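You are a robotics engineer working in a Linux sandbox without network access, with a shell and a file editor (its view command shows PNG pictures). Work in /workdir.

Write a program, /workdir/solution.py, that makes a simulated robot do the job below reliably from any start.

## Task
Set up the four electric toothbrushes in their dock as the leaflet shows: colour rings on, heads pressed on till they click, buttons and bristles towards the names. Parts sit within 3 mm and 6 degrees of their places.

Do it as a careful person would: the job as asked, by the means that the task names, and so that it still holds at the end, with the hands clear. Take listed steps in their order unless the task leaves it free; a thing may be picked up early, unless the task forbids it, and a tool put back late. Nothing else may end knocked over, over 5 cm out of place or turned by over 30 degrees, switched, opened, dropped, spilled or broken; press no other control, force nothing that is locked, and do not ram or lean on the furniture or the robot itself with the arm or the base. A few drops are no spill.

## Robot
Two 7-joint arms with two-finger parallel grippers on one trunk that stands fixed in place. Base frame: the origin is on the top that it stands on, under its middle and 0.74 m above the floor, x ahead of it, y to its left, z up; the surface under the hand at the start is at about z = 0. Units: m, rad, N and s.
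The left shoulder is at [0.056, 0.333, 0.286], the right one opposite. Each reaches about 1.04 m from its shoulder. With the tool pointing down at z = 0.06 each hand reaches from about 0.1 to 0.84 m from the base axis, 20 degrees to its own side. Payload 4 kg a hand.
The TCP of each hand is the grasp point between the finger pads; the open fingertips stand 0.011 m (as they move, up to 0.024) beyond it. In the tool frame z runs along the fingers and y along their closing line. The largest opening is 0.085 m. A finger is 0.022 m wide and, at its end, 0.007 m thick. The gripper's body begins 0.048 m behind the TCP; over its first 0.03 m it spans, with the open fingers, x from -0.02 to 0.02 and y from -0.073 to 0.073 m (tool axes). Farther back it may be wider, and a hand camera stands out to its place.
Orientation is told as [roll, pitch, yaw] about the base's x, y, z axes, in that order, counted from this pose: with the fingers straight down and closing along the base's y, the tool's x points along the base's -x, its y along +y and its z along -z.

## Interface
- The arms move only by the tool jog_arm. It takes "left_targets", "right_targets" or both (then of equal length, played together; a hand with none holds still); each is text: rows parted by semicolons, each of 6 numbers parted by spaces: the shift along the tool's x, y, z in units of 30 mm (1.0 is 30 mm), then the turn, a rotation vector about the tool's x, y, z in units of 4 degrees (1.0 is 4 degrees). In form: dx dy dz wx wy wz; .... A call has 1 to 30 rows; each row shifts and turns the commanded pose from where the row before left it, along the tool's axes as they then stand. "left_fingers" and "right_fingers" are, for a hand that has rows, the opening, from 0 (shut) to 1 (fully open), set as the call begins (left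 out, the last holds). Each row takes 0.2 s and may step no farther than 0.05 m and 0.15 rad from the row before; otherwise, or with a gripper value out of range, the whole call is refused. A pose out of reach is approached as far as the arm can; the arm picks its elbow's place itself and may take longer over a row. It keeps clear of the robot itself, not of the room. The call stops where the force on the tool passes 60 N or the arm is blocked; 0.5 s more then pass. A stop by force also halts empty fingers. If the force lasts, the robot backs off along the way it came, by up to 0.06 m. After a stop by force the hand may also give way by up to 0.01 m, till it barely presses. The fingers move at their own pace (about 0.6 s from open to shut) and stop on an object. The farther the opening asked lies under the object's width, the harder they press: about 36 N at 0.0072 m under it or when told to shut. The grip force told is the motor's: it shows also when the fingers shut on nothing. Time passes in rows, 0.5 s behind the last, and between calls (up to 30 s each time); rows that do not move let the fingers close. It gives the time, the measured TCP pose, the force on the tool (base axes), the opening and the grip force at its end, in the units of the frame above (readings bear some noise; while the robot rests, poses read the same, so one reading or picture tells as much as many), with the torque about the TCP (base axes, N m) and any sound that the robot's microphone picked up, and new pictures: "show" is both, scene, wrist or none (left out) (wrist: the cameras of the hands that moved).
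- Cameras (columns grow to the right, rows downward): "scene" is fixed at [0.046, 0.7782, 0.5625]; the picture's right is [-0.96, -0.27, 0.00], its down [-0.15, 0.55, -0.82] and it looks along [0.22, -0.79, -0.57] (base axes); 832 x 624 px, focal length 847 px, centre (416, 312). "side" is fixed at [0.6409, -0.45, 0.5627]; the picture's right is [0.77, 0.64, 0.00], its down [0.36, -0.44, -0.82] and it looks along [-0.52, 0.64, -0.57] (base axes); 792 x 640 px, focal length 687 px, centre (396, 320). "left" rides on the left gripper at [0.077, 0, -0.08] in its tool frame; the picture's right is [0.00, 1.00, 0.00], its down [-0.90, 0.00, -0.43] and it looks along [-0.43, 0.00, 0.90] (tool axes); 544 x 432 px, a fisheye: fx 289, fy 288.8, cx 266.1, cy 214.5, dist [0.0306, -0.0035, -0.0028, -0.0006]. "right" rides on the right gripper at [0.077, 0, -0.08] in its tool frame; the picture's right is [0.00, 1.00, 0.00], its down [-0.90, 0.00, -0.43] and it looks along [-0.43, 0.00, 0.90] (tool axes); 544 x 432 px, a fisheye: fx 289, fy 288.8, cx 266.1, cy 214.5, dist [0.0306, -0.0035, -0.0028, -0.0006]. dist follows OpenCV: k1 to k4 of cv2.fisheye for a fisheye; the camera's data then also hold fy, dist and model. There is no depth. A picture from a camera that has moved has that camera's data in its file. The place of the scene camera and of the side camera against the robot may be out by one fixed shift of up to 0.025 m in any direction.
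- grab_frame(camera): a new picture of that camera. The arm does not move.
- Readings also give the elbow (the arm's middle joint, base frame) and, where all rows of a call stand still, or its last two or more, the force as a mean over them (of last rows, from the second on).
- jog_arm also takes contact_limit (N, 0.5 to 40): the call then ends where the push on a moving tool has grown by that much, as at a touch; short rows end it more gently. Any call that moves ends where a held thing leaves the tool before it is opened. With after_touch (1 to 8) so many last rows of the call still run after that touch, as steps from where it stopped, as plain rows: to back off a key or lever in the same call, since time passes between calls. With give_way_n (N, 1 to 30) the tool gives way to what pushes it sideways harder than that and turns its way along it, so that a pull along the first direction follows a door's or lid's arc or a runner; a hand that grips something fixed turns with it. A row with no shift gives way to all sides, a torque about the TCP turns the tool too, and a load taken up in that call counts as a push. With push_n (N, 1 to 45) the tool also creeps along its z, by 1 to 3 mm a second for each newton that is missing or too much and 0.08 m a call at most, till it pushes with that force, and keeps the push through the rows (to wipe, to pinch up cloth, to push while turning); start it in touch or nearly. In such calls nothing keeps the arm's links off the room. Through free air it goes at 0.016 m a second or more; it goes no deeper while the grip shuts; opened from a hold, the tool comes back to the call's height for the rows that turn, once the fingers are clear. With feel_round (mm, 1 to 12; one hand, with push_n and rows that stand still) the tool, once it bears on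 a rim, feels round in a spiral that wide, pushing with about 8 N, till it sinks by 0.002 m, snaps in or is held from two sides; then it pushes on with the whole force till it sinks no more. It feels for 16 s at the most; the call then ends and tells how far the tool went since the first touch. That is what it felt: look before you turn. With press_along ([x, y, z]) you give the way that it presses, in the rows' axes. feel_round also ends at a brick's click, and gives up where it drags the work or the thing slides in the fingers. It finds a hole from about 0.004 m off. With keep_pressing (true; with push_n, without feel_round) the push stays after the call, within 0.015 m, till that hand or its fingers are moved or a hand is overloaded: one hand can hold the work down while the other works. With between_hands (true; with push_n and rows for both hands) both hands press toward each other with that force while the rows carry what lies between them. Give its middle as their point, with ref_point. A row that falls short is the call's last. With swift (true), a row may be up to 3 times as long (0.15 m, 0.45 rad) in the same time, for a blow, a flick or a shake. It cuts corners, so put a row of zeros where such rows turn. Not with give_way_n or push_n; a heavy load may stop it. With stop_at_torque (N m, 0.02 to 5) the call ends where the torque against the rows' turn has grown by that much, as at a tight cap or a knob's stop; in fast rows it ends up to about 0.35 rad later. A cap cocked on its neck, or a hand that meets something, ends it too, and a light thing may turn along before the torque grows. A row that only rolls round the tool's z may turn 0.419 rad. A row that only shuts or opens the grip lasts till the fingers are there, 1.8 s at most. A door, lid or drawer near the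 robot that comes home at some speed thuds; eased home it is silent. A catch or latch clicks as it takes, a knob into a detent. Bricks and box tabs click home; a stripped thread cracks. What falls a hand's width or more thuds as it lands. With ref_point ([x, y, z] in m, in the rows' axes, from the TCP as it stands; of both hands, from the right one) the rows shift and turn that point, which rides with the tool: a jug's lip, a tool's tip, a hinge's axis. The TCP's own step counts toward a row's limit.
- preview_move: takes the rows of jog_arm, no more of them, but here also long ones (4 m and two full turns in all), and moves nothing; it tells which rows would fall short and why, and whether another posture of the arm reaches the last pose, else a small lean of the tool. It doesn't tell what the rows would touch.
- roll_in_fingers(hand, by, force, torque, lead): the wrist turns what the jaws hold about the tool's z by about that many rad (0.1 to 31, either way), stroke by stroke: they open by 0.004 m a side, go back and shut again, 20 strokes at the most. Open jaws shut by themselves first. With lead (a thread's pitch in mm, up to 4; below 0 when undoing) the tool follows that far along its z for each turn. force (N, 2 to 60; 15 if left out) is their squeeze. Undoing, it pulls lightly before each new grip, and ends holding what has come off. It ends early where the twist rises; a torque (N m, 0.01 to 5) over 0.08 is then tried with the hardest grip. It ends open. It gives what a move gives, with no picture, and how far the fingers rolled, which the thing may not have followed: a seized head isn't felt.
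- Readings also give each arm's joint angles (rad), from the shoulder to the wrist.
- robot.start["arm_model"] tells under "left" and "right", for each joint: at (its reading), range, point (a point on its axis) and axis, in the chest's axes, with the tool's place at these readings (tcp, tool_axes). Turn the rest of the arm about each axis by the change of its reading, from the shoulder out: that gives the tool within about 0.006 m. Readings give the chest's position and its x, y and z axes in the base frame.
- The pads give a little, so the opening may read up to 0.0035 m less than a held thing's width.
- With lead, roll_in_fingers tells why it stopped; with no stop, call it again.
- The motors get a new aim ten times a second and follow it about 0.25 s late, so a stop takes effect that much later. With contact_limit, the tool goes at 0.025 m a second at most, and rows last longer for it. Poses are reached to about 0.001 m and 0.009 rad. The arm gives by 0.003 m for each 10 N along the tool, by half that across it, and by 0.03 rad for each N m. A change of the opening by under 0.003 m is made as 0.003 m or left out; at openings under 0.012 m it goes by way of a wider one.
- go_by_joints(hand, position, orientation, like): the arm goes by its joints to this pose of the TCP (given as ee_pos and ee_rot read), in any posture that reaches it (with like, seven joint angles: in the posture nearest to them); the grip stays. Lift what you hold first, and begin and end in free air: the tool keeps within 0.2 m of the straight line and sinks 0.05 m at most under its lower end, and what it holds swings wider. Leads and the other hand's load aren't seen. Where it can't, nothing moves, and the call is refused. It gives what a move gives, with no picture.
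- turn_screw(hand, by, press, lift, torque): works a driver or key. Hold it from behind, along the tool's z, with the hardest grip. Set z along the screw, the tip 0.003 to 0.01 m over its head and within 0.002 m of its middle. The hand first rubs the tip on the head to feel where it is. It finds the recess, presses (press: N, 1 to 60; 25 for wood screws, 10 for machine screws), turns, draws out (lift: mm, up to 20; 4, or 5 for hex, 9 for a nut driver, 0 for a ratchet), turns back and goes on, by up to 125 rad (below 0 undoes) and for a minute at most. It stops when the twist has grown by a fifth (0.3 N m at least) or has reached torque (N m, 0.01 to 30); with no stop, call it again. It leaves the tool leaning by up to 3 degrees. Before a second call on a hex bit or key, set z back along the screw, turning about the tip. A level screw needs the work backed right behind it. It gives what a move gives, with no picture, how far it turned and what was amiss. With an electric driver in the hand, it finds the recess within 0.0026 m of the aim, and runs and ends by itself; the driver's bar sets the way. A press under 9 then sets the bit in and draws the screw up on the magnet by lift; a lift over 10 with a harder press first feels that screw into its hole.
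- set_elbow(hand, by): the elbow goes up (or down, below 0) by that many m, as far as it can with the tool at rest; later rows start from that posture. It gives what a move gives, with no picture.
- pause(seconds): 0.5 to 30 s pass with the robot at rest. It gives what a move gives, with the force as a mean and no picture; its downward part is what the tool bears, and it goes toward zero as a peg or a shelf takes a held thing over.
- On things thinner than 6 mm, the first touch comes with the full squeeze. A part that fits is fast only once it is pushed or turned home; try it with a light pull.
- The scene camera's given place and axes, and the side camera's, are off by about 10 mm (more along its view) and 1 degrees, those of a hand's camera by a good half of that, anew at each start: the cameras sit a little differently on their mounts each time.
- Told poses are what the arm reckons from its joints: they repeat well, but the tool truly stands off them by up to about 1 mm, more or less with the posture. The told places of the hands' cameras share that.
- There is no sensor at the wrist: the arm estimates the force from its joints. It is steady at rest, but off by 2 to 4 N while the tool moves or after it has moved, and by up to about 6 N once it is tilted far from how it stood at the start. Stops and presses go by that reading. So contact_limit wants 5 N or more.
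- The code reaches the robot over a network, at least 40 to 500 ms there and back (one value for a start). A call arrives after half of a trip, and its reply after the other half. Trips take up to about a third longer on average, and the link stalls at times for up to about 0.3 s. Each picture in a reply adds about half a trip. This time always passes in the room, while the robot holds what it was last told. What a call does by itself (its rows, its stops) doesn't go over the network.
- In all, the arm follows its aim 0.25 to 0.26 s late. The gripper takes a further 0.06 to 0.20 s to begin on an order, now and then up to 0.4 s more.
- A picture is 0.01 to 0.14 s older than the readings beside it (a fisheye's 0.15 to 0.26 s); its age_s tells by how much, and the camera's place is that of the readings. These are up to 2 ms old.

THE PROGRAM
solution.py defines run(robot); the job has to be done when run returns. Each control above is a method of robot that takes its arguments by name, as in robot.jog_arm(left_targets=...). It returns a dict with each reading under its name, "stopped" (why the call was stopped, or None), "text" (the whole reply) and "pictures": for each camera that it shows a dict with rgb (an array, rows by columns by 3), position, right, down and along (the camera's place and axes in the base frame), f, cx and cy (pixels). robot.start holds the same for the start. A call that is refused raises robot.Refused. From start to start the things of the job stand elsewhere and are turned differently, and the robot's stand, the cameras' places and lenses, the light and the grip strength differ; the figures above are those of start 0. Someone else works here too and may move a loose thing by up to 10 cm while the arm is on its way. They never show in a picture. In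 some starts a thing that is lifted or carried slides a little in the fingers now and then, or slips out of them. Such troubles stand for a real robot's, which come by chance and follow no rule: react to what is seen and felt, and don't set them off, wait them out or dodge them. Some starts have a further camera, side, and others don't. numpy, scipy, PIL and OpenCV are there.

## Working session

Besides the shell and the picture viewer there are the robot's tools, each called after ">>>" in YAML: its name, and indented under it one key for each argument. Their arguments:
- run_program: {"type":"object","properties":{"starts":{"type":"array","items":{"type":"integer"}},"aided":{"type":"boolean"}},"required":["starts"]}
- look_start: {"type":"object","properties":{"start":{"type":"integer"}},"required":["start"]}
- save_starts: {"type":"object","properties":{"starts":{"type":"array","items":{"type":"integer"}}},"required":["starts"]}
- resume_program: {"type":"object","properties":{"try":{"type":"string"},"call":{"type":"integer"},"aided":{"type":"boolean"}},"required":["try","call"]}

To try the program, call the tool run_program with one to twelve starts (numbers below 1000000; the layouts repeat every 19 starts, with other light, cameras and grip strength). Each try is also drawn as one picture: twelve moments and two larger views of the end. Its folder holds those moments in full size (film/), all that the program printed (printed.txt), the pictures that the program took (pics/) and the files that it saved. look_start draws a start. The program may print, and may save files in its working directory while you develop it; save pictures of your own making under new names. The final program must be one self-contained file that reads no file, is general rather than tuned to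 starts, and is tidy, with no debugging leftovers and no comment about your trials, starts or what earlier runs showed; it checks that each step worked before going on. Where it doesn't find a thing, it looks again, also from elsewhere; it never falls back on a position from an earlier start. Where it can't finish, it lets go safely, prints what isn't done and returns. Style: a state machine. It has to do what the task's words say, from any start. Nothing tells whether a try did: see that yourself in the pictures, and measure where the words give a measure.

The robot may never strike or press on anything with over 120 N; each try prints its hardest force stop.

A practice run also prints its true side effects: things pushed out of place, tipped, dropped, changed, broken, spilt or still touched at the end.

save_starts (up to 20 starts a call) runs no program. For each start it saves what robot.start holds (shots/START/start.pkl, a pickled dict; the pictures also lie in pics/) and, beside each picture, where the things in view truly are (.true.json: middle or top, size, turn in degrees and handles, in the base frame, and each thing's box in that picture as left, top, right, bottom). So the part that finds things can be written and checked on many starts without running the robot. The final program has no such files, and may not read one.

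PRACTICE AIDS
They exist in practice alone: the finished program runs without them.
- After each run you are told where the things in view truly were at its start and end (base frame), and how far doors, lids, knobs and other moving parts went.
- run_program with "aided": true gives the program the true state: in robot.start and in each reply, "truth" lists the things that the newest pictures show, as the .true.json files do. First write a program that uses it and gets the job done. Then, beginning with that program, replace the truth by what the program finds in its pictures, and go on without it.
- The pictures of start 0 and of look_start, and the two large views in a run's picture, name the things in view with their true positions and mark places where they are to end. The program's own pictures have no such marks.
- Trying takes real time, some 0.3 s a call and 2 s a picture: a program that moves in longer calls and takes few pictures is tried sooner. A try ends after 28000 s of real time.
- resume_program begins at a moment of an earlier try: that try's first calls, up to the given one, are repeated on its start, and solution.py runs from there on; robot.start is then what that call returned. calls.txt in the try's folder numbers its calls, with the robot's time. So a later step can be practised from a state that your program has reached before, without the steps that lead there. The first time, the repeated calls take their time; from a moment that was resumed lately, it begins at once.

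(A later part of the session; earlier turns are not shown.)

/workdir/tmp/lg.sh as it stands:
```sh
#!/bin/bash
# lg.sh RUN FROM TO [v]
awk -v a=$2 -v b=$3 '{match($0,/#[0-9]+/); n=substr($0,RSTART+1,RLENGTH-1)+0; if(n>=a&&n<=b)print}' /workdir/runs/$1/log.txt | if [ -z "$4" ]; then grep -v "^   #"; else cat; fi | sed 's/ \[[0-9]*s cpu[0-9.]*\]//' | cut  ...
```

>>> run_program:
  starts: [161,164]
  aided: true

```text
start 161: the program ran to its end; ended at 3378 s after 1271 calls; force stops 0; side effects: none; picture: runs/062_start161/film.png
truly, at the start (base frame, m): toothbrush dock middle [0.318, -0.093, 0.017], turned 30.0 degrees; black toothbrush handle middle [0.114, 0.137, 0.085], turned -86.0 degrees; red brush ring middle [0.163, -0.258, 0.004], turned 88.0 degrees; white toothbrush handle middle [0.328, 0.15, 0.085], turned -119.0 degrees; purple brush ring middle [0.224, 0.109, 0.004], turned 168.0 degrees; pink toothbrush handle middle [0.107, 0.082, 0.085], turned -26.0 degrees; yellow brush ring middle [0.4, -0.225, 0.004], turned 132.0 degrees; green toothbrush handle middle [0.224, 0.205, 0.085], turned -106.0 degrees; blue brush ring middle [0.352, -0.308, 0.004], turned -89.0 degrees; fresh brush head middle [0.288, -0.241, 0.05], turned -89.0 degrees; fresh brush head middle [0.289, -0.281, 0.05], turned -89.0 degrees; fresh brush head middle [0.289, -0.321, 0.05], turned -89.0 degrees; fresh brush head middle [0.29, -0.361, 0.05], turned -89.0 degrees; snake plant middle [0.645, -0.59, 0.25], turned -90.0 degrees; leaflet middle [0.582, -0.132, 0.133], turned -86.0 degrees; tenth socket switch middle [0.809, -0.485, 0.287], turned to 7.0 degrees (shut -7.0, open 7.0)
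truly, at the end (base frame, m): toothbrush dock middle [0.318, -0.093, 0.017], turned 30.0 degrees; black toothbrush handle middle [0.236, -0.131, 0.105], turned 31.0 degrees; red brush ring middle [0.236, -0.131, 0.164], turned -35.0 degrees; white toothbrush handle middle [0.288, -0.101, 0.105], turned 32.0 degrees; purple brush ring middle [0.289, -0.101, 0.164], turned 59.0 degrees; pink toothbrush handle middle [0.34, -0.071, 0.105], turned 34.0 degrees; yellow brush ring middle [0.311, -0.081, 0.024], turned 142.0 degrees; green toothbrush handle middle [0.391, -0.041, 0.105], turned 28.0 degrees; blue brush ring middle [0.391, -0.041, 0.164], turned 81.0 degrees; fresh brush head middle [0.392, -0.043, 0.206], turned 31.0 degrees; fresh brush head middle [0.289, -0.102, 0.206], turned 30.0 degrees; fresh brush head middle [0.289, -0.321, 0.05], turned -89.0 degrees; fresh brush head middle [0.237, -0.133, 0.207], turned 31.0 degrees
truly, parts that move: tenth socket switch turns from -7 (shut) to 7 (open) degrees: 7 at the start, 7 to 7 on the way, 7 at the end; ninth socket switch turns from -7 (shut) to 7 (open) degrees: -7 at the start, -7 to -7 on the way, -7 at the end
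 the red ring cannot be put down as it is held
#318 Trouble in CARRY: the red ring cannot be put down as it is held
#319 Trouble in CARRY: the red ring cannot be put down as it is held
#320 Trouble in CARRY: the red ring cannot be put down as it is held
#333 Trouble in GRASP: something is not where it was
#345 Trouble in GRASP: the red ring is the other way round
#379 Trouble in GRASP: the red ring is not plain to see
#471 Trouble in CARRY: the purple ring cannot be put down as it is held
#481 Trouble in INSERT: the purple ring has left the fingers
#492 Trouble in GRASP: the purple ring is the other way round
#506 Trouble in CARRY: the purple ring cannot be put down as it is held
#508 Trouble in CARRY: the purple ring cannot be put down as it is held
#510 Trouble in CARRY: the purple ring cannot be put down as it is held
#511 Trouble in CARRY: the purple ring cannot be put down as it is held
#512 Trouble in CARRY: the purple ring cannot be put down as it is held
#526 Trouble in GRASP: the purple ring is the other way round
#540 Trouble in CARRY: the purple ring cannot be put down as it is held
#542 Trouble in CARRY: the purple ring cannot be put down as it is held
#543 Trouble in CARRY: the purple ring cannot be put down as it is held
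#544 Trouble in CARRY: the purple ring cannot be put down as it is held
#545 Trouble in CARRY: the purple ring cannot be put down as it is held
#558 Trouble in GRASP: the purple ring is the other way round
#572 Trouble in CARRY: the purple ring cannot be put down as it is held
#574 Trouble in CARRY: the purple ring cannot be put down as it is held
#576 Trouble in CARRY: the purple ring cannot be put down as it is held
#577 Trouble in CARRY: the purple ring cannot be put down as it is held
#578 Trouble in CARRY: the purple ring cannot be put down as it is held
#592 Trouble in GRASP: the purple ring is the other way round
#653 Trouble in GRASP: the purple ring is not as it was
#660 Trouble in GRASP: the purple ring is the other way round
#724 Trouble in CARRY: the yellow ring cannot be put down as it is held
#765 Trouble in GRASP: the yellow ring is not as it was
#775 Trouble in GRASP: the yellow ring is the other way round
#865 Trouble in CARRY: the blue ring cannot be put down as it is held
#884 Trouble in GRASP: the blue ring is the other way round
#1015 Trouble in SWEEP: something is not where it was
#1071 Trouble in SWEEP: something is not where it was
Not done: yellow ring, head of the pink brush
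3110s cpu 575 calls 1271

start 164: the program ran to its end; ended at 3211 s after 1233 calls; force stops 0; side effects: none; picture: runs/062_start164/film.png
truly, at the start (base frame, m): toothbrush dock middle [0.377, -0.141, 0.017], turned 125.0 degrees; black toothbrush handle middle [0.159, 0.051, 0.085], turned -32.0 degrees; red brush ring middle [0.294, -0.238, 0.004], turned -66.0 degrees; white toothbrush handle middle [0.232, -0.048, 0.085], turned -92.0 degrees; purple brush ring middle [0.201, -0.097, 0.004], turned 84.0 degrees; pink toothbrush handle middle [0.174, -0.161, 0.085], turned 7.0 degrees; yellow brush ring middle [0.198, -0.307, 0.004], turned -37.0 degrees; green toothbrush handle middle [0.111, -0.039, 0.085], turned -27.0 degrees; blue brush ring middle [0.574, -0.304, 0.004], turned 88.0 degrees; fresh brush head middle [0.356, -0.412, 0.05], turned -15.0 degrees; fresh brush head middle [0.395, -0.423, 0.05], turned -15.0 degrees; fresh brush head middle [0.433, -0.433, 0.05], turned -15.0 degrees; fresh brush head middle [0.472, -0.444, 0.05], turned -15.0 degrees; leaflet middle [0.55, -0.043, 0.133], turned -44.0 degrees; brush head holder middle [0.415, -0.426, 0.014], turned -15.0 degrees; ninth socket switch middle [0.964, -0.104, 0.287], turned to -7.0 degrees (shut -7.0, open 7.0)
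truly, at the end (base frame, m): toothbrush dock middle [0.377, -0.141, 0.017], turned 125.0 degrees; black toothbrush handle middle [0.422, -0.219, 0.105], turned 124.0 degrees; red brush ring middle [0.422, -0.218, 0.164], turned 63.0 degrees; white toothbrush handle middle [0.387, -0.17, 0.105], turned 124.0 degrees; purple brush ring middle [0.387, -0.17, 0.164], turned 119.0 degrees; pink toothbrush handle middle [0.353, -0.121, 0.105], turned 122.0 degrees; yellow brush ring middle [0.353, -0.121, 0.164], turned 130.0 degrees; green toothbrush handle middle [0.319, -0.071, 0.105], turned 126.0 degrees; blue brush ring middle [0.318, -0.071, 0.164], turned -1.0 degrees; fresh brush head middle [0.356, -0.412, 0.05], turned -15.0 degrees; fresh brush head middle [0.395, -0.423, 0.05], turned -15.0 degrees; fresh brush head middle [0.433, -0.433, 0.05], turned -15.0 degrees; fresh brush head middle [0.472, -0.444, 0.05], turned -15.0 degrees
truly, parts that move: ninth socket switch turns from -7 (shut) to 7 (open) degrees: -7 at the start, -7 to -7 on the way, -7 at the end; tenth socket switch turns from -7 (shut) to 7 (open) degrees: 7 at the start, 7 to 7 on the way, 7 at the end
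own as it is held
#278 Trouble in CARRY: the red ring cannot be put down as it is held
#279 Trouble in CARRY: the red ring cannot be put down as it is held
#292 Trouble in GRASP: the red ring is the other way round
#306 Trouble in CARRY: the red ring cannot be put down as it is held
#308 Trouble in CARRY: the red ring cannot be put down as it is held
#309 Trouble in CARRY: the red ring cannot be put down as it is held
#310 Trouble in CARRY: the red ring cannot be put down as it is held
#311 Trouble in CARRY: the red ring cannot be put down as it is held
#324 Trouble in GRASP: the red ring is the other way round
#361 Trouble in GRASP: the red ring is not plain to see
#506 Trouble in GRASP: the fingers missed the yellow ring
#580 Trouble in CARRY: the yellow ring cannot be put down as it is held
#599 Trouble in GRASP: the yellow ring is not plain to see
#697 Trouble in INSERT: the yellow ring does not go in
#754 Trouble in GRASP: the blue ring is not as it was
#768 Trouble in CARRY: the blue ring cannot be put down as it is held
#795 Trouble in CARRY: the yellow ring cannot be put down as it is held
#867 Trouble in GRASP: the yellow ring is not plain to see
#904 Trouble in CARRY: the yellow ring cannot be put down as it is held
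#937 Trouble in SEARCH: no clear way for the arm
#1031 Trouble in GRASP: the yellow ring is the other way round
#1038 Trouble in GRASP: the blue ring is the other way round
/workdir/dev/k.py:1919: RuntimeWarning: invalid value encountered in add
  self.costs = costs + self.station.cost + 2 * scene.blind(raised(self.tools, 0.05), part.middle, part)
#1120 Trouble in GRASP: the yellow ring is the other way round
#1157 Trouble in GRASP: the yellow ring is not as it was
/workdir/dev/k.py:1936: RuntimeWarning: invalid value encountered in divide
  return compose((position + height * self.lift / self.lift[2], axes), self.grip)
kdir/dev/k.py", line 2391, in approach
    if not hand.can_reach(pose):
           ~~~~~~~~~~~~~~^^^^^^
  File "/workdir/dev/k.py", line 470, in can_reach
    return "fall short" not in self.robot.preview_move(**self._targets(self._rows(pose, 0.045)))["text"]
                                                                       ~~~~~~~~~~^^^^^^^^^^^^^
  File "/workdir/dev/k.py", line 448, in _rows
    count = max(1, math.ceil(length(shift) / step), math.ceil(length(spin) / min(0.14, 6 * step)))
                   ~~~~~~~~~^^^^^^^^^^^^^^^^^^^^^^
ValueError: cannot convert float NaN to integer

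3206s cpu 976 calls 1233
```

```bash
cd /workdir/tmp; W=170 ./lg.sh 062_start161 150 1271 v | grep -v "held\|CARRY Ri. *$\|SEARCH" | cut -c1-130 | head -230
```

```text
#150-150 CHOOSE Ha3 right cost 5.3 pitch 25L rise 0.20 aside False
   #154 measure Ha3 True (-0,-1,1,-0°,tilt91/91) dinf
   #156 measure Ha3 True (-0,-1,1,-0°,tilt91/91) dinf
   #159 measure Ha3 True (-1,-1,2,-0°,tilt91/91) dinf
#150-163 GRASP Ha3 
#163-168 CARRY Ha3 
#168-173 INSERT Ha3 gap -0.2 F [ 1.6  0.9 -0.9]
#173-176 RELEASE Ha3 (1,-3,-0,-18°)
#176-176 CHOOSE Ha0 
#176-180 INSPECT Ha0 Ha0(1,-1,-0,-0°)d1.5 Ha1(-1,0,-0,0°)d1.5 Ha2(1,-1,-0,-0°)d1.6 Ha3(1,-1,-0,-18°)dinf
#180-180 CHOOSE Ha1 
#180-182 INSPECT Ha1 Ha0(1,-1,-0,0°)d1.0 Ha1(-1,-0,-0,1°)d1.1 Ha2(1,-1,-0,-0°)d1.2 Ha3(1,-1,-0,-18°)dinf
#182-182 CHOOSE Ha3 
#182-184 INSPECT Ha3 Ha0(-0,-2,-0,-0°)d1.0 Ha1(-2,-1,-0,0°)d1.1 Ha2(-0,-2,-0,-1°)d1.2 Ha3(-0,-2,-0,-0°)d1.8
#184-184 CHOOSE Ha3 
#184-186 INSPECT Ha3 Ha0(0,-1,-0,-0°)d1.0 Ha1(-2,-0,-0,0°)d1.1 Ha2(0,-1,-0,-1°)d1.2 Ha3(0,-2,-0,-0°)d1.3
#186-186 CHOOSE Ha3 
#186-188 INSPECT Ha3 Ha0(1,-2,-0,0°)d1.0 Ha1(-1,-0,-0,1°)d1.1 Ha2(1,-1,-0,-0°)d1.2 Ha3(0,-1,-0,0°)d1.0
#188-188 CHOOSE Ha1 right cost 1.0 pitch 0 rise 0.19 aside False
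   #191 measure Ha1 True (-1,-1,-0,1°) d1.1
   #193 measure Ha1 True (-2,-1,-0,1°) d1.1
   #196 measure Ha1 True (-2,-0,0,1°) d1.1
#188-200 GRASP Ha1 
#200-201 CARRY Ha1 
#201-206 INSERT Ha1 gap 0.5 F [ 1.2  0.9 -1.1]
#206-209 RELEASE Ha1 (0,-0,-0,1°)
#209-209 CHOOSE Ha1 
#209-212 INSPECT Ha1 Ha0(1,-1,-0,0°)d0.9 Ha1(-0,-0,-0,1°)d1.5 Ha2(1,-1,-0,-1°)d0.9 Ha3(1,-1,-0,-0°)d1.0
#212-212 CHOOSE Ha1 
#212-214 INSPECT Ha1 Ha0(1,-1,-0,-0°)d0.9 Ha1(-0,0,-0,1°)d1.1 Ha2(1,-1,-0,-1°)d0.9 Ha3(1,-1,-0,-0°)d1.0
#214-214 CHOOSE Ha3 right cost 0.3 pitch 0 rise 0.19 aside False
   #217 measure Ha3 True (-0,-2,-0,-0°) d1.0
   #219 measure Ha3 True (-1,-1,-0,-0°) d1.0
   #222 measure Ha3 True (-2,-2,1,-0°) d1.0
#214-226 GRASP Ha3 
#226-227 CARRY Ha3 
#227-232 INSERT Ha3 gap 1.0 F [-0.8 -0.8  1.3]
#232-235 RELEASE Ha3 (1,-1,-1,1°)
#235-235 CHOOSE Ha3 
#235-238 INSPECT Ha3 Ha0(1,-1,-1,-0°)d0.9 Ha1(-0,-0,-1,0°)d0.9 Ha2(1,-1,-1,-0°)d0.9 Ha3(1,-1,-1,1°)d1.8
#238-238 CHOOSE Ha3 
#238-240 INSPECT Ha3 Ha0(0,-1,-1,0°)d0.9 Ha1(-1,-0,-1,1°)d0.9 Ha2(0,-1,-1,-0°)d0.9 Ha3(0,-1,-1,1°)d1.2
#240-240 CHOOSE Ri0 left cost 2.5 pitch 45 rise 0.21 aside True
   #247 measure Ri0 True (1,-1,-0) d0.0
   #249 measure Ri0 True (0,-0,-0) d0.0
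   #252 measure Ri0 True (-0,-0,-0) d0.0
#240-256 GRASP Ri0 
#259-264 INSERT Ri0 gap 0.6 F [ 3.1 -0.4  0. ]
#264 TIPPED way [6.9 6.9 2.2]
#264-267 RELEASE Ri0 (-11,-10,4,tilt95/0)
#267-267 CHOOSE Ri0 
#270-270 CHOOSE Ri0 left cost 3.7 pitch 44L rise 0.20 aside False
   #274 measure Ri0 True (1,0,-1,tilt95/92) d0.0
   #276 measure Ri0 True (2,-0,-1,tilt95/95) d0.0
   #279 measure Ri0 False (2,-0,-1,tilt95/95) d0.0
#270-283 GRASP Ri0 
#283 SABOTAGE stood on its top
#285-290 INSERT Ri0 gap 8.2 F [-1.3  0.4  1.1]
#290-293 RELEASE Ri0 (3,1,0,tilt180/0)
#293-293 CHOOSE Ri0 
#296-296 CHOOSE Ri0 left cost 0.6 pitch 0 rise 0.21 aside False
   #299 measure Ri0 True (0,-0,0,tilt180/0) d0.0
   #301 turned_over True 
#296-301 GRASP Ri0 TROUBLE the red ring is the other way round
#301-303 RECOVER Ri0 
#303-303 CHOOSE Ri0 left cost 1.8 pitch 30 rise 0.21 aside True
   #306 measure Ri0 True (1,-0,0,tilt180/0) d0.0
   #308 turned_over False 
   #308 measure Ri0 True (1,1,-0,tilt180/0) d0.0
   #311 turned_over False 
   #311 measure Ri0 True (1,1,-0,tilt180/0) d0.0
#303-315 GRASP Ri0 
#315-317 RECOVER Ri0 
#317-318 RECOVER Ri0 
#318-319 RECOVER Ri0 
#319-320 RECOVER Ri0 
#320-325 RECOVER Ri0 
#325-325 CHOOSE Ri0 
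#328-328 CHOOSE Ri0 left cost 0.6 pitch 0 rise 0.21 aside False
   #331 measure Ri0 True ? d0.0
#328-333 GRASP Ri0 TROUBLE something is not where it was
#333-335 RECOVER Ri0 
#335-335 CHOOSE Ri0 
#340-340 CHOOSE Ri0 left cost 0.9 pitch 15 rise 0.21 aside False
   #343 measure Ri0 True ? d0.0
   #345 turned_over True 
#340-345 GRASP Ri0 TROUBLE the red ring is the other way round
#345-347 RECOVER Ri0 
#347-347 CHOOSE Ri0 left cost 1.1 pitch 45 rise 0.21 aside True
   #351 measure Ri0 True ? d0.0
   #353 turned_over False 
   #353 measure Ri0 True ? d0.0
   #356 turned_over False 
   #356 measure Ri0 True ? d0.0
#347-360 GRASP Ri0 
#363-368 INSERT Ri0 gap 3.1 F [-0.2 -0.1  1.6]
#368 TIPPED way [ 6.9  6.9 -2.2]
#368-371 RELEASE Ri0 (7,-1,4,tilt95/0)
#371-371 CHOOSE Ri0 
#374-374 CHOOSE Ri0 left cost 1.0 pitch 0 rise 0.21 aside False
   #377 measure Ri0 True (-2,-2,-4,tilt95/0) d0.0
   #379 turned_over False 
   #379 measure Ri0 False (-2,-2,-4,tilt95/0) d0.0
#374-379 GRASP Ri0 TROUBLE the red ring is not plain to see
#379-381 RECOVER Ri0 
#381-405 SURVEY Ri0 Ha0(0,-1,-1,0°) Ha1(-1,-0,-1,1°) Ha2(0,-1,-1,-0°) Ha3(0,-1,-1,1°) Ri0(1,-2,-0,tilt95/94) Ri1(1,-1,-0) Ri2(1,-2
#405-405 CHOOSE Ri0 left cost 3.5 pitch 49L rise 0.20 aside False
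   #409 measure Ri0 True (3,-2,0,tilt95/93) d0.0
   #411 turned_over False agree 0.98
   #411 measure Ri0 True (2,-0,0,tilt95/96) d0.0
   #414 turned_over False agree 0.99
   #414 measure Ri0 True (1,0,0,tilt95/96) d0.0
#405-418 GRASP Ri0 
#422-427 INSERT Ri0 gap 9.9 F [-0.2 -1.   0.9]
#427-430 RELEASE Ri0 (2,-2,-1)
#430-430 CHOOSE Ri1 left cost 1.0 pitch 45 rise 0.21 aside True
   #435 measure Ri1 True (1,-1,-0) d0.0
   #437 measure Ri1 True (1,0,-1) d0.0
   #440 measure Ri1 True (1,0,-1) d0.0
#430-444 GRASP Ri1 
#445-450 INSERT Ri1 gap 0.3 F [ 2.6 -0.5 -0.3]
#450 TIPPED way [6.9 6.9 2.3]
#450-453 RELEASE Ri1 (-8,-12,4,tilt95/0)
#453-453 CHOOSE Ri1 
#456-456 CHOOSE Ri1 right cost 4.8 pitch 34L rise 0.20 aside False
   #462 measure Ri1 True (1,-0,-1,tilt95/90) d0.0
   #464 measure Ri1 True (1,0,0,tilt95/88) d0.0
   #467 measure Ri1 True (0,-1,1,tilt95/91) d0.0
#456-471 GRASP Ri1 
#471 SABOTAGE stood on its top
#471-473 RECOVER Ri1 
#474-481 INSERT Ri1 TROUBLE the purple ring has left the fingers
#481-484 RECOVER Ri1 
#484-484 CHOOSE Ri1 
#487-487 CHOOSE Ri1 right cost 0.8 pitch 0 rise 0.21 aside False
   #490 measure Ri1 True ? d0.0
   #492 turned_over True 
#487-492 GRASP Ri1 TROUBLE the purple ring is the other way round
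#492-494 RECOVER Ri1 
#494-494 CHOOSE Ri1 right cost 1.9 pitch 30 rise 0.21 aside True
   #497 measure Ri1 True ? d0.0
   #499 turned_over False 
   #499 measure Ri1 True ? d0.0
   #502 turned_over False 
   #502 measure Ri1 True ? d0.0
#494-506 GRASP Ri1 
#506-508 RECOVER Ri1 
#508-510 RECOVER Ri1 
#510-511 RECOVER Ri1 
#511-512 RECOVER Ri1 
#512-518 RECOVER Ri1 
#518-518 CHOOSE Ri1 
#521-521 CHOOSE Ri1 right cost 0.5 pitch 0 rise 0.21 aside False
   #524 measure Ri1 True (1,-1,-0,tilt180/0) d0.0
   #526 turned_over True 
#521-526 GRASP Ri1 TROUBLE the purple ring is the other way round
#526-528 RECOVER Ri1 
#528-528 CHOOSE Ri1 right cost 1.7 pitch 30 rise 0.21 aside True
   #531 measure Ri1 True (-1,-1,-0,tilt180/0) d0.0
   #533 turned_over False 
   #533 measure Ri1 True (-1,-0,-0,tilt180/0) d0.0
   #536 turned_over False 
   #536 measure Ri1 True (-1,-0,0,tilt180/0) d0.0
#528-540 GRASP Ri1 
#540-542 RECOVER Ri1 
#542-543 RECOVER Ri1 
#543-544 RECOVER Ri1 
#544-545 RECOVER Ri1 
#545-550 RECOVER Ri1 
#550-550 CHOOSE Ri1 
#553-553 CHOOSE Ri1 right cost 0.5 pitch 0 rise 0.21 aside False
   #556 measure Ri1 True (0,-2,0,tilt180/0) d0.0
   #558 turned_over True 
#553-558 GRASP Ri1 TROUBLE the purple ring is the other way round
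#558-560 RECOVER Ri1 
#560-560 CHOOSE Ri1 right cost 1.5 pitch 30 rise 0.21 aside True
   #563 measure Ri1 True (1,-1,0,tilt180/0) d0.0
   #565 turned_over False 
   #565 measure Ri1 True (1,-1,-0,tilt180/0) d0.0
   #568 turned_over False 
   #568 measure Ri1 True (1,-1,-0,tilt180/0) d0.0
#560-572 GRASP Ri1 
#572-574 RECOVER Ri1 
#574-576 RECOVER Ri1 
#576-577 RECOVER Ri1 
#577-578 RECOVER Ri1 
#578-584 RECOVER Ri1 
#584-584 CHOOSE Ri1 
#587-587 CHOOSE Ri1 right cost 0.5 pitch 0 rise 0.21 aside False
   #590 measure Ri1 True (-0,-3,0,tilt180/0) d0.0
   #592 turned_over True 
#587-592 GRASP Ri1 TROUBLE the purple ring is the other way round
#592-594 RECOVER Ri1 
#594-594 CHOOSE Ri1 right cost 2.0 pitch 30 rise 0.21 aside True
   #597 measure Ri1 True (-1,-1,-0,tilt180/0) d0.0
   #599 turned_over False 
   #599 measure Ri1 True (-2,-1,0,tilt180/0) d0.0
   #602 turned_over False 
   #602 measure Ri1 True (-2,-1,0,tilt180/0) d0.0
#594-606 GRASP Ri1 
#612-617 INSERT Ri1 gap 8.1 F [0.4 1.  0.7]
#617 TIPPED way [ 9.4  2.5 -2.3]
#617-620 RELEASE Ri1 (-51,-31,4,tilt95/0)
#620-620 CHOOSE Ri1 
#625-625 CHOOSE Ri1 right cost 0.6 pitch 2L rise 0.20 aside True
   #629 measure Ri1 True (-0,-1,0,tilt95/88) d0.0
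   #631 measure Ri1 True (-0,-1,2,tilt95/80) d0.0
   #634 measure Ri1 True (0,-2,2,tilt95/89) d0.0
#625-638 GRASP Ri1 
#639-644 INSERT Ri1 gap 0.3 F [-0.7 -0.7  0.7]
#644-647 RELEASE Ri1 (-1,-4,1,tilt95/89)
#647-647 CHOOSE Ri1 
#650-650 CHOOSE Ri1 right cost 4.4 pitch 5L rise 0.20 aside False
   #653 measure Ri1 True (1,0,1,tilt95/94) d0.0
#650-653 GRASP Ri1 TROUBLE the purple ring is not as it was
#653-655 RECOVER Ri1 
#655-655 CHOOSE Ri1 right cost 3.9 pitch 19L rise 0.20 aside False
   #658 measure Ri1 True (-0,-1,-0,tilt95/92) d0.0
   #660 turned_over True agree 0.59
#655-660 GRASP Ri1 TROUBLE the purple ring is the other way round
#660-662 RECOVER Ri1 
#662-662 CHOOSE Ri1 right cost 4.6 pitch 13L rise 0.20 aside False
   #665 measure Ri1 True (-1,-0,1,tilt95/102) d0.0
   #667 turned_over False agree 0.68
   #667 measure Ri1 True (0,-1,0,tilt95/94) d0.0
   #670 turned_over False agree 0.64
   #670 measure Ri1 True (1,-1,-0,tilt95/94) d0.0
#662-674 GRASP Ri1 
#676-681 INSERT Ri1 gap 9.9 F [2.1 1.  0.1]
#681-684 RELEASE Ri1 (-0,-2,-1)
```

```bash
cd /workdir/tmp; W=150 ./lg.sh 062_start161 684 1271 v | grep -v "held\|CARRY Ri. *$\|RECOVER\| measure\|CHOOSE ... *$\|GRASP ... *$" | awk '{ if ($2=="SEARCH"||$2=="SURVEY") {print $1,$2,$3} else print}' | cut -c1-110 | head -120
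```

```text
#684-684 CHOOSE Ri2 right cost 1.0 pitch 45 rise 0.21 aside True
#700-705 INSERT Ri2 gap 3.3 F [ 1.3 -0.5 -0.1]
#705 TIPPED way [-8.4  4.9  2.2]
#705-708 RELEASE Ri2 (9,-12,4,tilt95/0)
#708-711 SEARCH Ri2
#711-711 CHOOSE Ri2 right cost 4.2 pitch 36L rise 0.20 aside False
#724 SABOTAGE stood on its top
#727-732 INSERT Ri2 gap -0.1 F [ 1.2 -0.4  0.7]
#732-735 RELEASE Ri2 (1,1,1,tilt95/86)
#735-738 SEARCH Ri2
#738-738 CHOOSE Ri2 right cost 0.2 pitch 0L rise 0.20 aside True
#751-756 INSERT Ri2 gap -0.2 F [-0.3 -1.   0.2]
#756-759 RELEASE Ri2 (1,-2,1,tilt95/90)
#759-762 SEARCH Ri2
#762-762 CHOOSE Ri2 right cost 5.5 pitch 21L rise 0.20 aside False
#762-765 GRASP Ri2 TROUBLE the yellow ring is not as it was
#767-767 CHOOSE Ri2 right cost 6.3 pitch 16L rise 0.20 aside False
   #772 turned_over False agree -0.74
   #775 turned_over True agree 0.66
#767-775 GRASP Ri2 TROUBLE the yellow ring is the other way round
#777-803 SURVEY Ri2
#803-803 CHOOSE Ri3 right cost 2.0 pitch 45 rise 0.21 aside True
#818-823 INSERT Ri3 gap 1.5 F [ 0.2 -1.9  0. ]
#823 TIPPED way [9.4 2.5 2.3]
#823-826 RELEASE Ri3 (-7,-5,4,tilt95/0)
#826-829 SEARCH Ri3
#829-829 CHOOSE Ri2 right cost 0.4 pitch 7L rise 0.20 aside True
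#842-847 INSERT Ri2 gap -0.2 F [-0.2 -1.4 -0.4]
#847-850 RELEASE Ri2 (-1,-2,1,tilt95/97)
#850-853 SEARCH Ri2
#853-853 CHOOSE Ri3 right cost 3.2 pitch 23L rise 0.20 aside False
#865 SABOTAGE stood on its top
#868-873 INSERT Ri3 gap -2.2 F [ 1.  -0.2 -1.4]
#873-876 RELEASE Ri3 (-2,-4,1,tilt95/84)
#876-879 SEARCH Ri3
#879-879 CHOOSE Ri3 right cost 4.4 pitch 19L rise 0.20 aside False
   #884 turned_over True agree 0.41
#879-884 GRASP Ri3 TROUBLE the blue ring is the other way round
#886-886 CHOOSE Ri2 right cost 0.5 pitch 3L rise 0.20 aside True
#899-904 INSERT Ri2 gap 0.3 F [ 0.1 -2.8  0.4]
#904-907 RELEASE Ri2 (0,1,1,tilt95/95)
#907-910 SEARCH Ri2
#910-910 CHOOSE Ri2 right cost 0.4 pitch 0 rise 0.21 aside False
   #915 turned_over False 
   #918 turned_over False 
#923-968 INSERT Ri2 gap 0.3 F [-1.1 -1.7  1. ]
#968-971 RELEASE Ri2 (24,23,139,tilt180/0)
#971-976 SEARCH Ri2
#976-976 CHOOSE Ri3 right cost 4.1 pitch 26L rise 0.20 aside False
   #981 turned_over False agree 0.34
   #984 turned_over False agree 0.32
#989-994 INSERT Ri3 gap 7.9 F [ 0.7  1.2 -0.1]
#994-997 RELEASE Ri3 (0,-1,-1)
#997-997 CHOOSE Ri2 right cost 13.1 pitch 47 rise 0.19 aside None
#997-1006 SWEEP Ri2 stroke [-8.5 31.9  0. ]
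#1006-1009 SEARCH Ri2
#1009-1009 CHOOSE Ri2 right cost 14.0 pitch 52 rise 0.19 aside None
#1009-1015 SWEEP Ri2 TROUBLE something is not where it was
#1018-1021 SEARCH Ha0
#1021-1021 CHOOSE Ri2 right cost 14.1 pitch 55 rise 0.19 aside None
#1021-1031 SWEEP Ri2 stroke [ 23.3 -23.4   0. ]
#1031-1039 SEARCH Ri2
#1039-1039 CHOOSE Ri2 right cost 12.6 pitch 39 rise 0.19 aside None
#1039-1048 SWEEP Ri2 stroke [-8.5 31.9  0. ]
#1048-1051 SEARCH Ri2
#1051-1051 CHOOSE Ri2 right cost 14.5 pitch 55 rise 0.19 aside None
#1051-1061 SWEEP Ri2 stroke [ 16.4 -28.6   0. ]
#1061-1065 SEARCH Ri2
#1065-1065 CHOOSE Ri2 right cost 12.8 pitch 39 rise 0.19 aside None
#1065-1071 SWEEP Ri2 TROUBLE something is not where it was
#1074-1077 SEARCH Ha0
#1077-1077 CHOOSE Ri2 right cost 13.4 pitch 42 rise 0.19 aside None
#1077-1086 SWEEP Ri2 stroke [-16.4  28.6   0. ]
#1086-1092 SEARCH Ri2
#1092-1092 CHOOSE Ri2 right cost 15.3 pitch 50 rise 0.19 aside None
#1092-1102 SWEEP Ri2 stroke [  8.5 -31.9   0. ]
#1102-1106 SEARCH Ri2
#1106-1106 CHOOSE Ri2 right cost 13.8 pitch 56 rise 0.19 aside None
#1106-1116 SWEEP Ri2 stroke [-23.3  23.4   0. ]
#1116-1122 SEARCH Ri2
#1122-1122 CHOOSE Ri2 right cost 14.2 pitch 51 rise 0.19 aside None
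#1122-1133 SWEEP Ri2 stroke [-16.4  28.6   0. ]
#1133-1138 SEARCH Ri2
#1138-1138 CHOOSE Ri2 right cost 13.8 pitch 42 rise 0.19 aside None
#1138-1148 SWEEP Ri2 stroke [ 16.4 -28.6   0. ]
#1148-1152 SEARCH Ri2
#1152-1152 CHOOSE Ri2 right cost 13.6 pitch 55 rise 0.19 aside None
#1152-1162 SWEEP Ri2 stroke [-8.5 31.9  0. ]
#1162-1169 SEARCH Ri2
#1169-1169 CHOOSE He0 right cost 4.8 pitch 15 rise 0.20 aside False
#1181-1182 CARRY He0 
#1182-1187 INSERT He0 gap 14.3 F [-0.1 -0.3  0.1]
#1187-1198 PRESS He0 home True
#1198-1201 RELEASE He0 (-1,-1,-1,-1°)
#1201-1201 CHOOSE He1 right cost 3.7 pitch 15 rise 0.20 aside False
#1213-1214 CARRY He1 
#1214-1219 INSERT He1 gap 14.7 F [ 0.6  0.6 -1.7]
#1219-1231 PRESS He1 home True
#1231-1234 RELEASE He1 (-0,-2,-0,-0°)
#1234-1234 CHOOSE He3 right cost 1.6 pitch 15 rise 0.20 aside False
#1246-1247 CARRY He3 
#1247-1252 INSERT He3 gap 14.8 F [ 0.1 -0.2 -0.2]
#1252-1266 PRESS He3 home True
#1266-1269 RELEASE He3 (-0,-1,-0,-0°)
#1269-1271 FINISH He3 
```

```bash
cd /workdir/tmp; W=150 ./lg.sh 062_start164 320 1271 v | grep -v "held\|CARRY Ri. *$\|RECOVER\| measure\|CHOOSE ... *$\|GRASP ... *$\|turned_over False *$" | awk '{ if ($2=="SEARCH"||$2=="SURVEY") {printf "%s %s %s; ", $1,$2,$3} else print}' | cut -c1-150 | head -130
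```

```text
   #324 turned_over True 
#326-326 CHOOSE Ri0 right cost 1.8 pitch 30 rise 0.21 aside True
#344-349 INSERT Ri0 gap 7.3 F [ 0.7 -1.5  0.4]
#349 TIPPED way [ 8.4  4.9 -2.3]
#349-352 RELEASE Ri0 (7,-3,4,tilt95/0)
#352-356 SEARCH Ri0; #356-356 CHOOSE Ri0 right cost 0.8 pitch 15 rise 0.21 aside False
#356-361 GRASP Ri0 TROUBLE the red ring is not plain to see
#363-387 SURVEY Ri0; #387-387 CHOOSE Ri0 right cost 5.1 pitch 4L rise 0.20 aside False
   #392 turned_over False agree 0.83
   #395 turned_over False agree 0.86
#402-407 INSERT Ri0 gap 8.4 F [1.4 1.4 4. ]
#407-410 RELEASE Ri0 (-1,-1,-1)
#410-410 CHOOSE Ri1 right cost 1.3 pitch 30 rise 0.21 aside True
#434-439 INSERT Ri1 gap 7.3 F [ 1.5 -0.3  0.1]
#439 TIPPED way [-9.4  2.5  2.2]
#439-442 RELEASE Ri1 ?
#442-449 SEARCH Ri1; #449-449 CHOOSE Ri1 right cost 0.3 pitch 0 rise 0.21 aside False
#462-467 INSERT Ri1 gap 0.8 F [-0.2  1.4  2.1]
#467-470 RELEASE Ri1 (1,-1,-1,tilt180/0)
#470-470 CHOOSE Ri2 right cost 1.6 pitch 45 rise 0.21 aside True
#485-490 INSERT Ri2 gap 2.2 F [0.6 0.2 2.3]
#490 TIPPED way [-8.4  4.9  2.2]
#490-493 RELEASE Ri2 (11,-8,4,tilt95/0)
#493-496 SEARCH Ri2; #496-496 CHOOSE Ri2 right cost 0.4 pitch 0 rise 0.21 aside False
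#496-506 GRASP Ri2 TROUBLE the fingers missed the yellow ring
#509-536 SEARCH Ri2; #536-536 CHOOSE Ri3 right cost 1.0 pitch 45 rise 0.21 aside True
#553-558 INSERT Ri3 gap 0.6 F [3.  1.8 2.9]
#558 TIPPED way [-2.5 -9.4  2.3]
#558-561 RELEASE Ri3 (3,15,4,tilt95/0)
#561-568 SEARCH Ri3; #568-568 CHOOSE Ri2 right cost 0.8 pitch 2L rise 0.20 aside True
#583-588 INSERT Ri2 gap 0.7 F [0.1 1.8 2.6]
#588-591 RELEASE Ri2 (0,1,1,tilt95/93)
#591-594 SEARCH Ri2; #594-594 CHOOSE Ri2 right cost 0.5 pitch 0 rise 0.21 aside False
#594-599 GRASP Ri2 TROUBLE the yellow ring is not plain to see
#601-630 SURVEY Ri2; #630-630 CHOOSE Ri2 right cost 0.5 pitch 0 rise 0.21 aside False
#643-697 INSERT Ri2 TROUBLE the yellow ring does not go in
#700-705 INSERT Ri2 gap 0.7 F [0.8 1.5 2.6]
#705-708 RELEASE Ri2 (0,-2,-4,tilt95/0)
#708-746 SEARCH Ri2; #746-746 CHOOSE Ri3 right cost 3.9 pitch 14L rise 0.20 aside False
#746-754 GRASP Ri3 TROUBLE the blue ring is not as it was
#756-756 CHOOSE Ri3 right cost 7.2 pitch 12L rise 0.20 aside False
#768 SABOTAGE stood on its top
#771-776 INSERT Ri3 gap -0.1 F [-1.   0.5  1.3]
#776-779 RELEASE Ri3 (-1,0,1,tilt95/85)
#779-783 SEARCH Ri3; #783-783 CHOOSE Ri2 right cost 0.9 pitch 0L rise 0.20 aside True
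#798-803 INSERT Ri2 gap 0.2 F [-1.5  2.5  2.3]
#803-806 RELEASE Ri2 (-2,1,1,tilt95/92)
#806-839 SEARCH Ri2; #839-862 SURVEY Ri2; #862-862 CHOOSE Ri2 right cost 0.4 pitch 0 rise 0.21 aside False
#862-867 GRASP Ri2 TROUBLE the yellow ring is not plain to see
#869-891 SEARCH Ri2; #891-891 CHOOSE Ri2 right cost 5.6 pitch 31L rise 0.20 aside False
#904 SABOTAGE stood on its top
#911-916 INSERT Ri2 gap 0.4 F [0.2 0.3 1.7]
#916-919 RELEASE Ri2 (-2,1,1,tilt95/94)
#919-937 SEARCH Ri2; #939-972 SEARCH Ri2; #972-972 CHOOSE Ri3 left cost 3.3 pitch 30L rise 0.20 aside False
   #977 turned_over False agree -0.46
   #980 turned_over False agree -0.65
#987-992 INSERT Ri3 gap -1.5 F [ 1.  -1.7  0.9]
#992-995 RELEASE Ri3 (1,-0,-1,tilt180/0)
#995-1025 SEARCH Ri3; #1025-1025 CHOOSE Ri2 right cost 4.6 pitch 41L rise 0.20 aside False
   #1031 turned_over True agree -1.00
#1025-1031 GRASP Ri2 TROUBLE the yellow ring is the other way round
#1033-1033 CHOOSE Ri3 right cost 1.5 pitch 7 rise 0.10 aside False
   #1038 turned_over True 
#1033-1038 GRASP Ri3 TROUBLE the blue ring is the other way round
#1040-1040 CHOOSE Ri2 right cost 0.6 pitch 2L rise 0.20 aside True
#1053-1058 INSERT Ri2 gap -0.1 F [-1.2  0.5  2. ]
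#1058-1061 RELEASE Ri2 (1,-2,1,tilt95/95)
#1061-1064 SEARCH Ri2; #1064-1064 CHOOSE Ri2 right cost 0.6 pitch 6L rise 0.20 aside True
#1078-1083 INSERT Ri2 gap 0.5 F [-0.9  1.8  2.1]
#1083-1086 RELEASE Ri2 (0,2,1,tilt95/81)
#1086-1110 SEARCH Ri2; #1110-1110 CHOOSE Ri2 right cost 5.3 pitch 30L rise 0.20 aside False
   #1117 turned_over False agree -0.85
   #1120 turned_over True agree 0.86
#1110-1120 GRASP Ri2 TROUBLE the yellow ring is the other way round
#1122-1122 CHOOSE Ri2 right cost 0.5 pitch 3L rise 0.20 aside True
#1136-1141 INSERT Ri2 gap 0.6 F [-0.6  1.2  2.9]
#1141-1144 RELEASE Ri2 (0,0,1,tilt95/98)
#1144-1149 SEARCH Ri2; #1149-1149 CHOOSE Ri2 right cost 4.8 pitch 18L rise 0.20 aside False
   #1154 turned_over False agree -0.31
   #1157 turned_over False agree -0.48
#1149-1157 GRASP Ri2 TROUBLE the yellow ring is not as it was
#1159-1159 CHOOSE Ri2 right cost 0.4 pitch 2L rise 0.20 aside True
#1172-1177 INSERT Ri2 gap 0.1 F [-0.6  4.   0.8]
#1177-1180 RELEASE Ri2 (0,1,1,tilt95/88)
#1180-1206 SEARCH Ri2; #1206-1206 CHOOSE Ri2 right cost 4.8 pitch 27L rise 0.20 aside False
   #1212 turned_over False agree 0.52
   #1215 turned_over False agree 0.56
#1220-1225 INSERT Ri2 gap 3.4 F [-2.5  2.3  0.9]
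#1225-1228 RELEASE Ri2 (-1,1,-1,tilt180/0)
#1228-1228 CHOOSE Ri3 left cost nan pitch 66 rise 0.00 aside True
```

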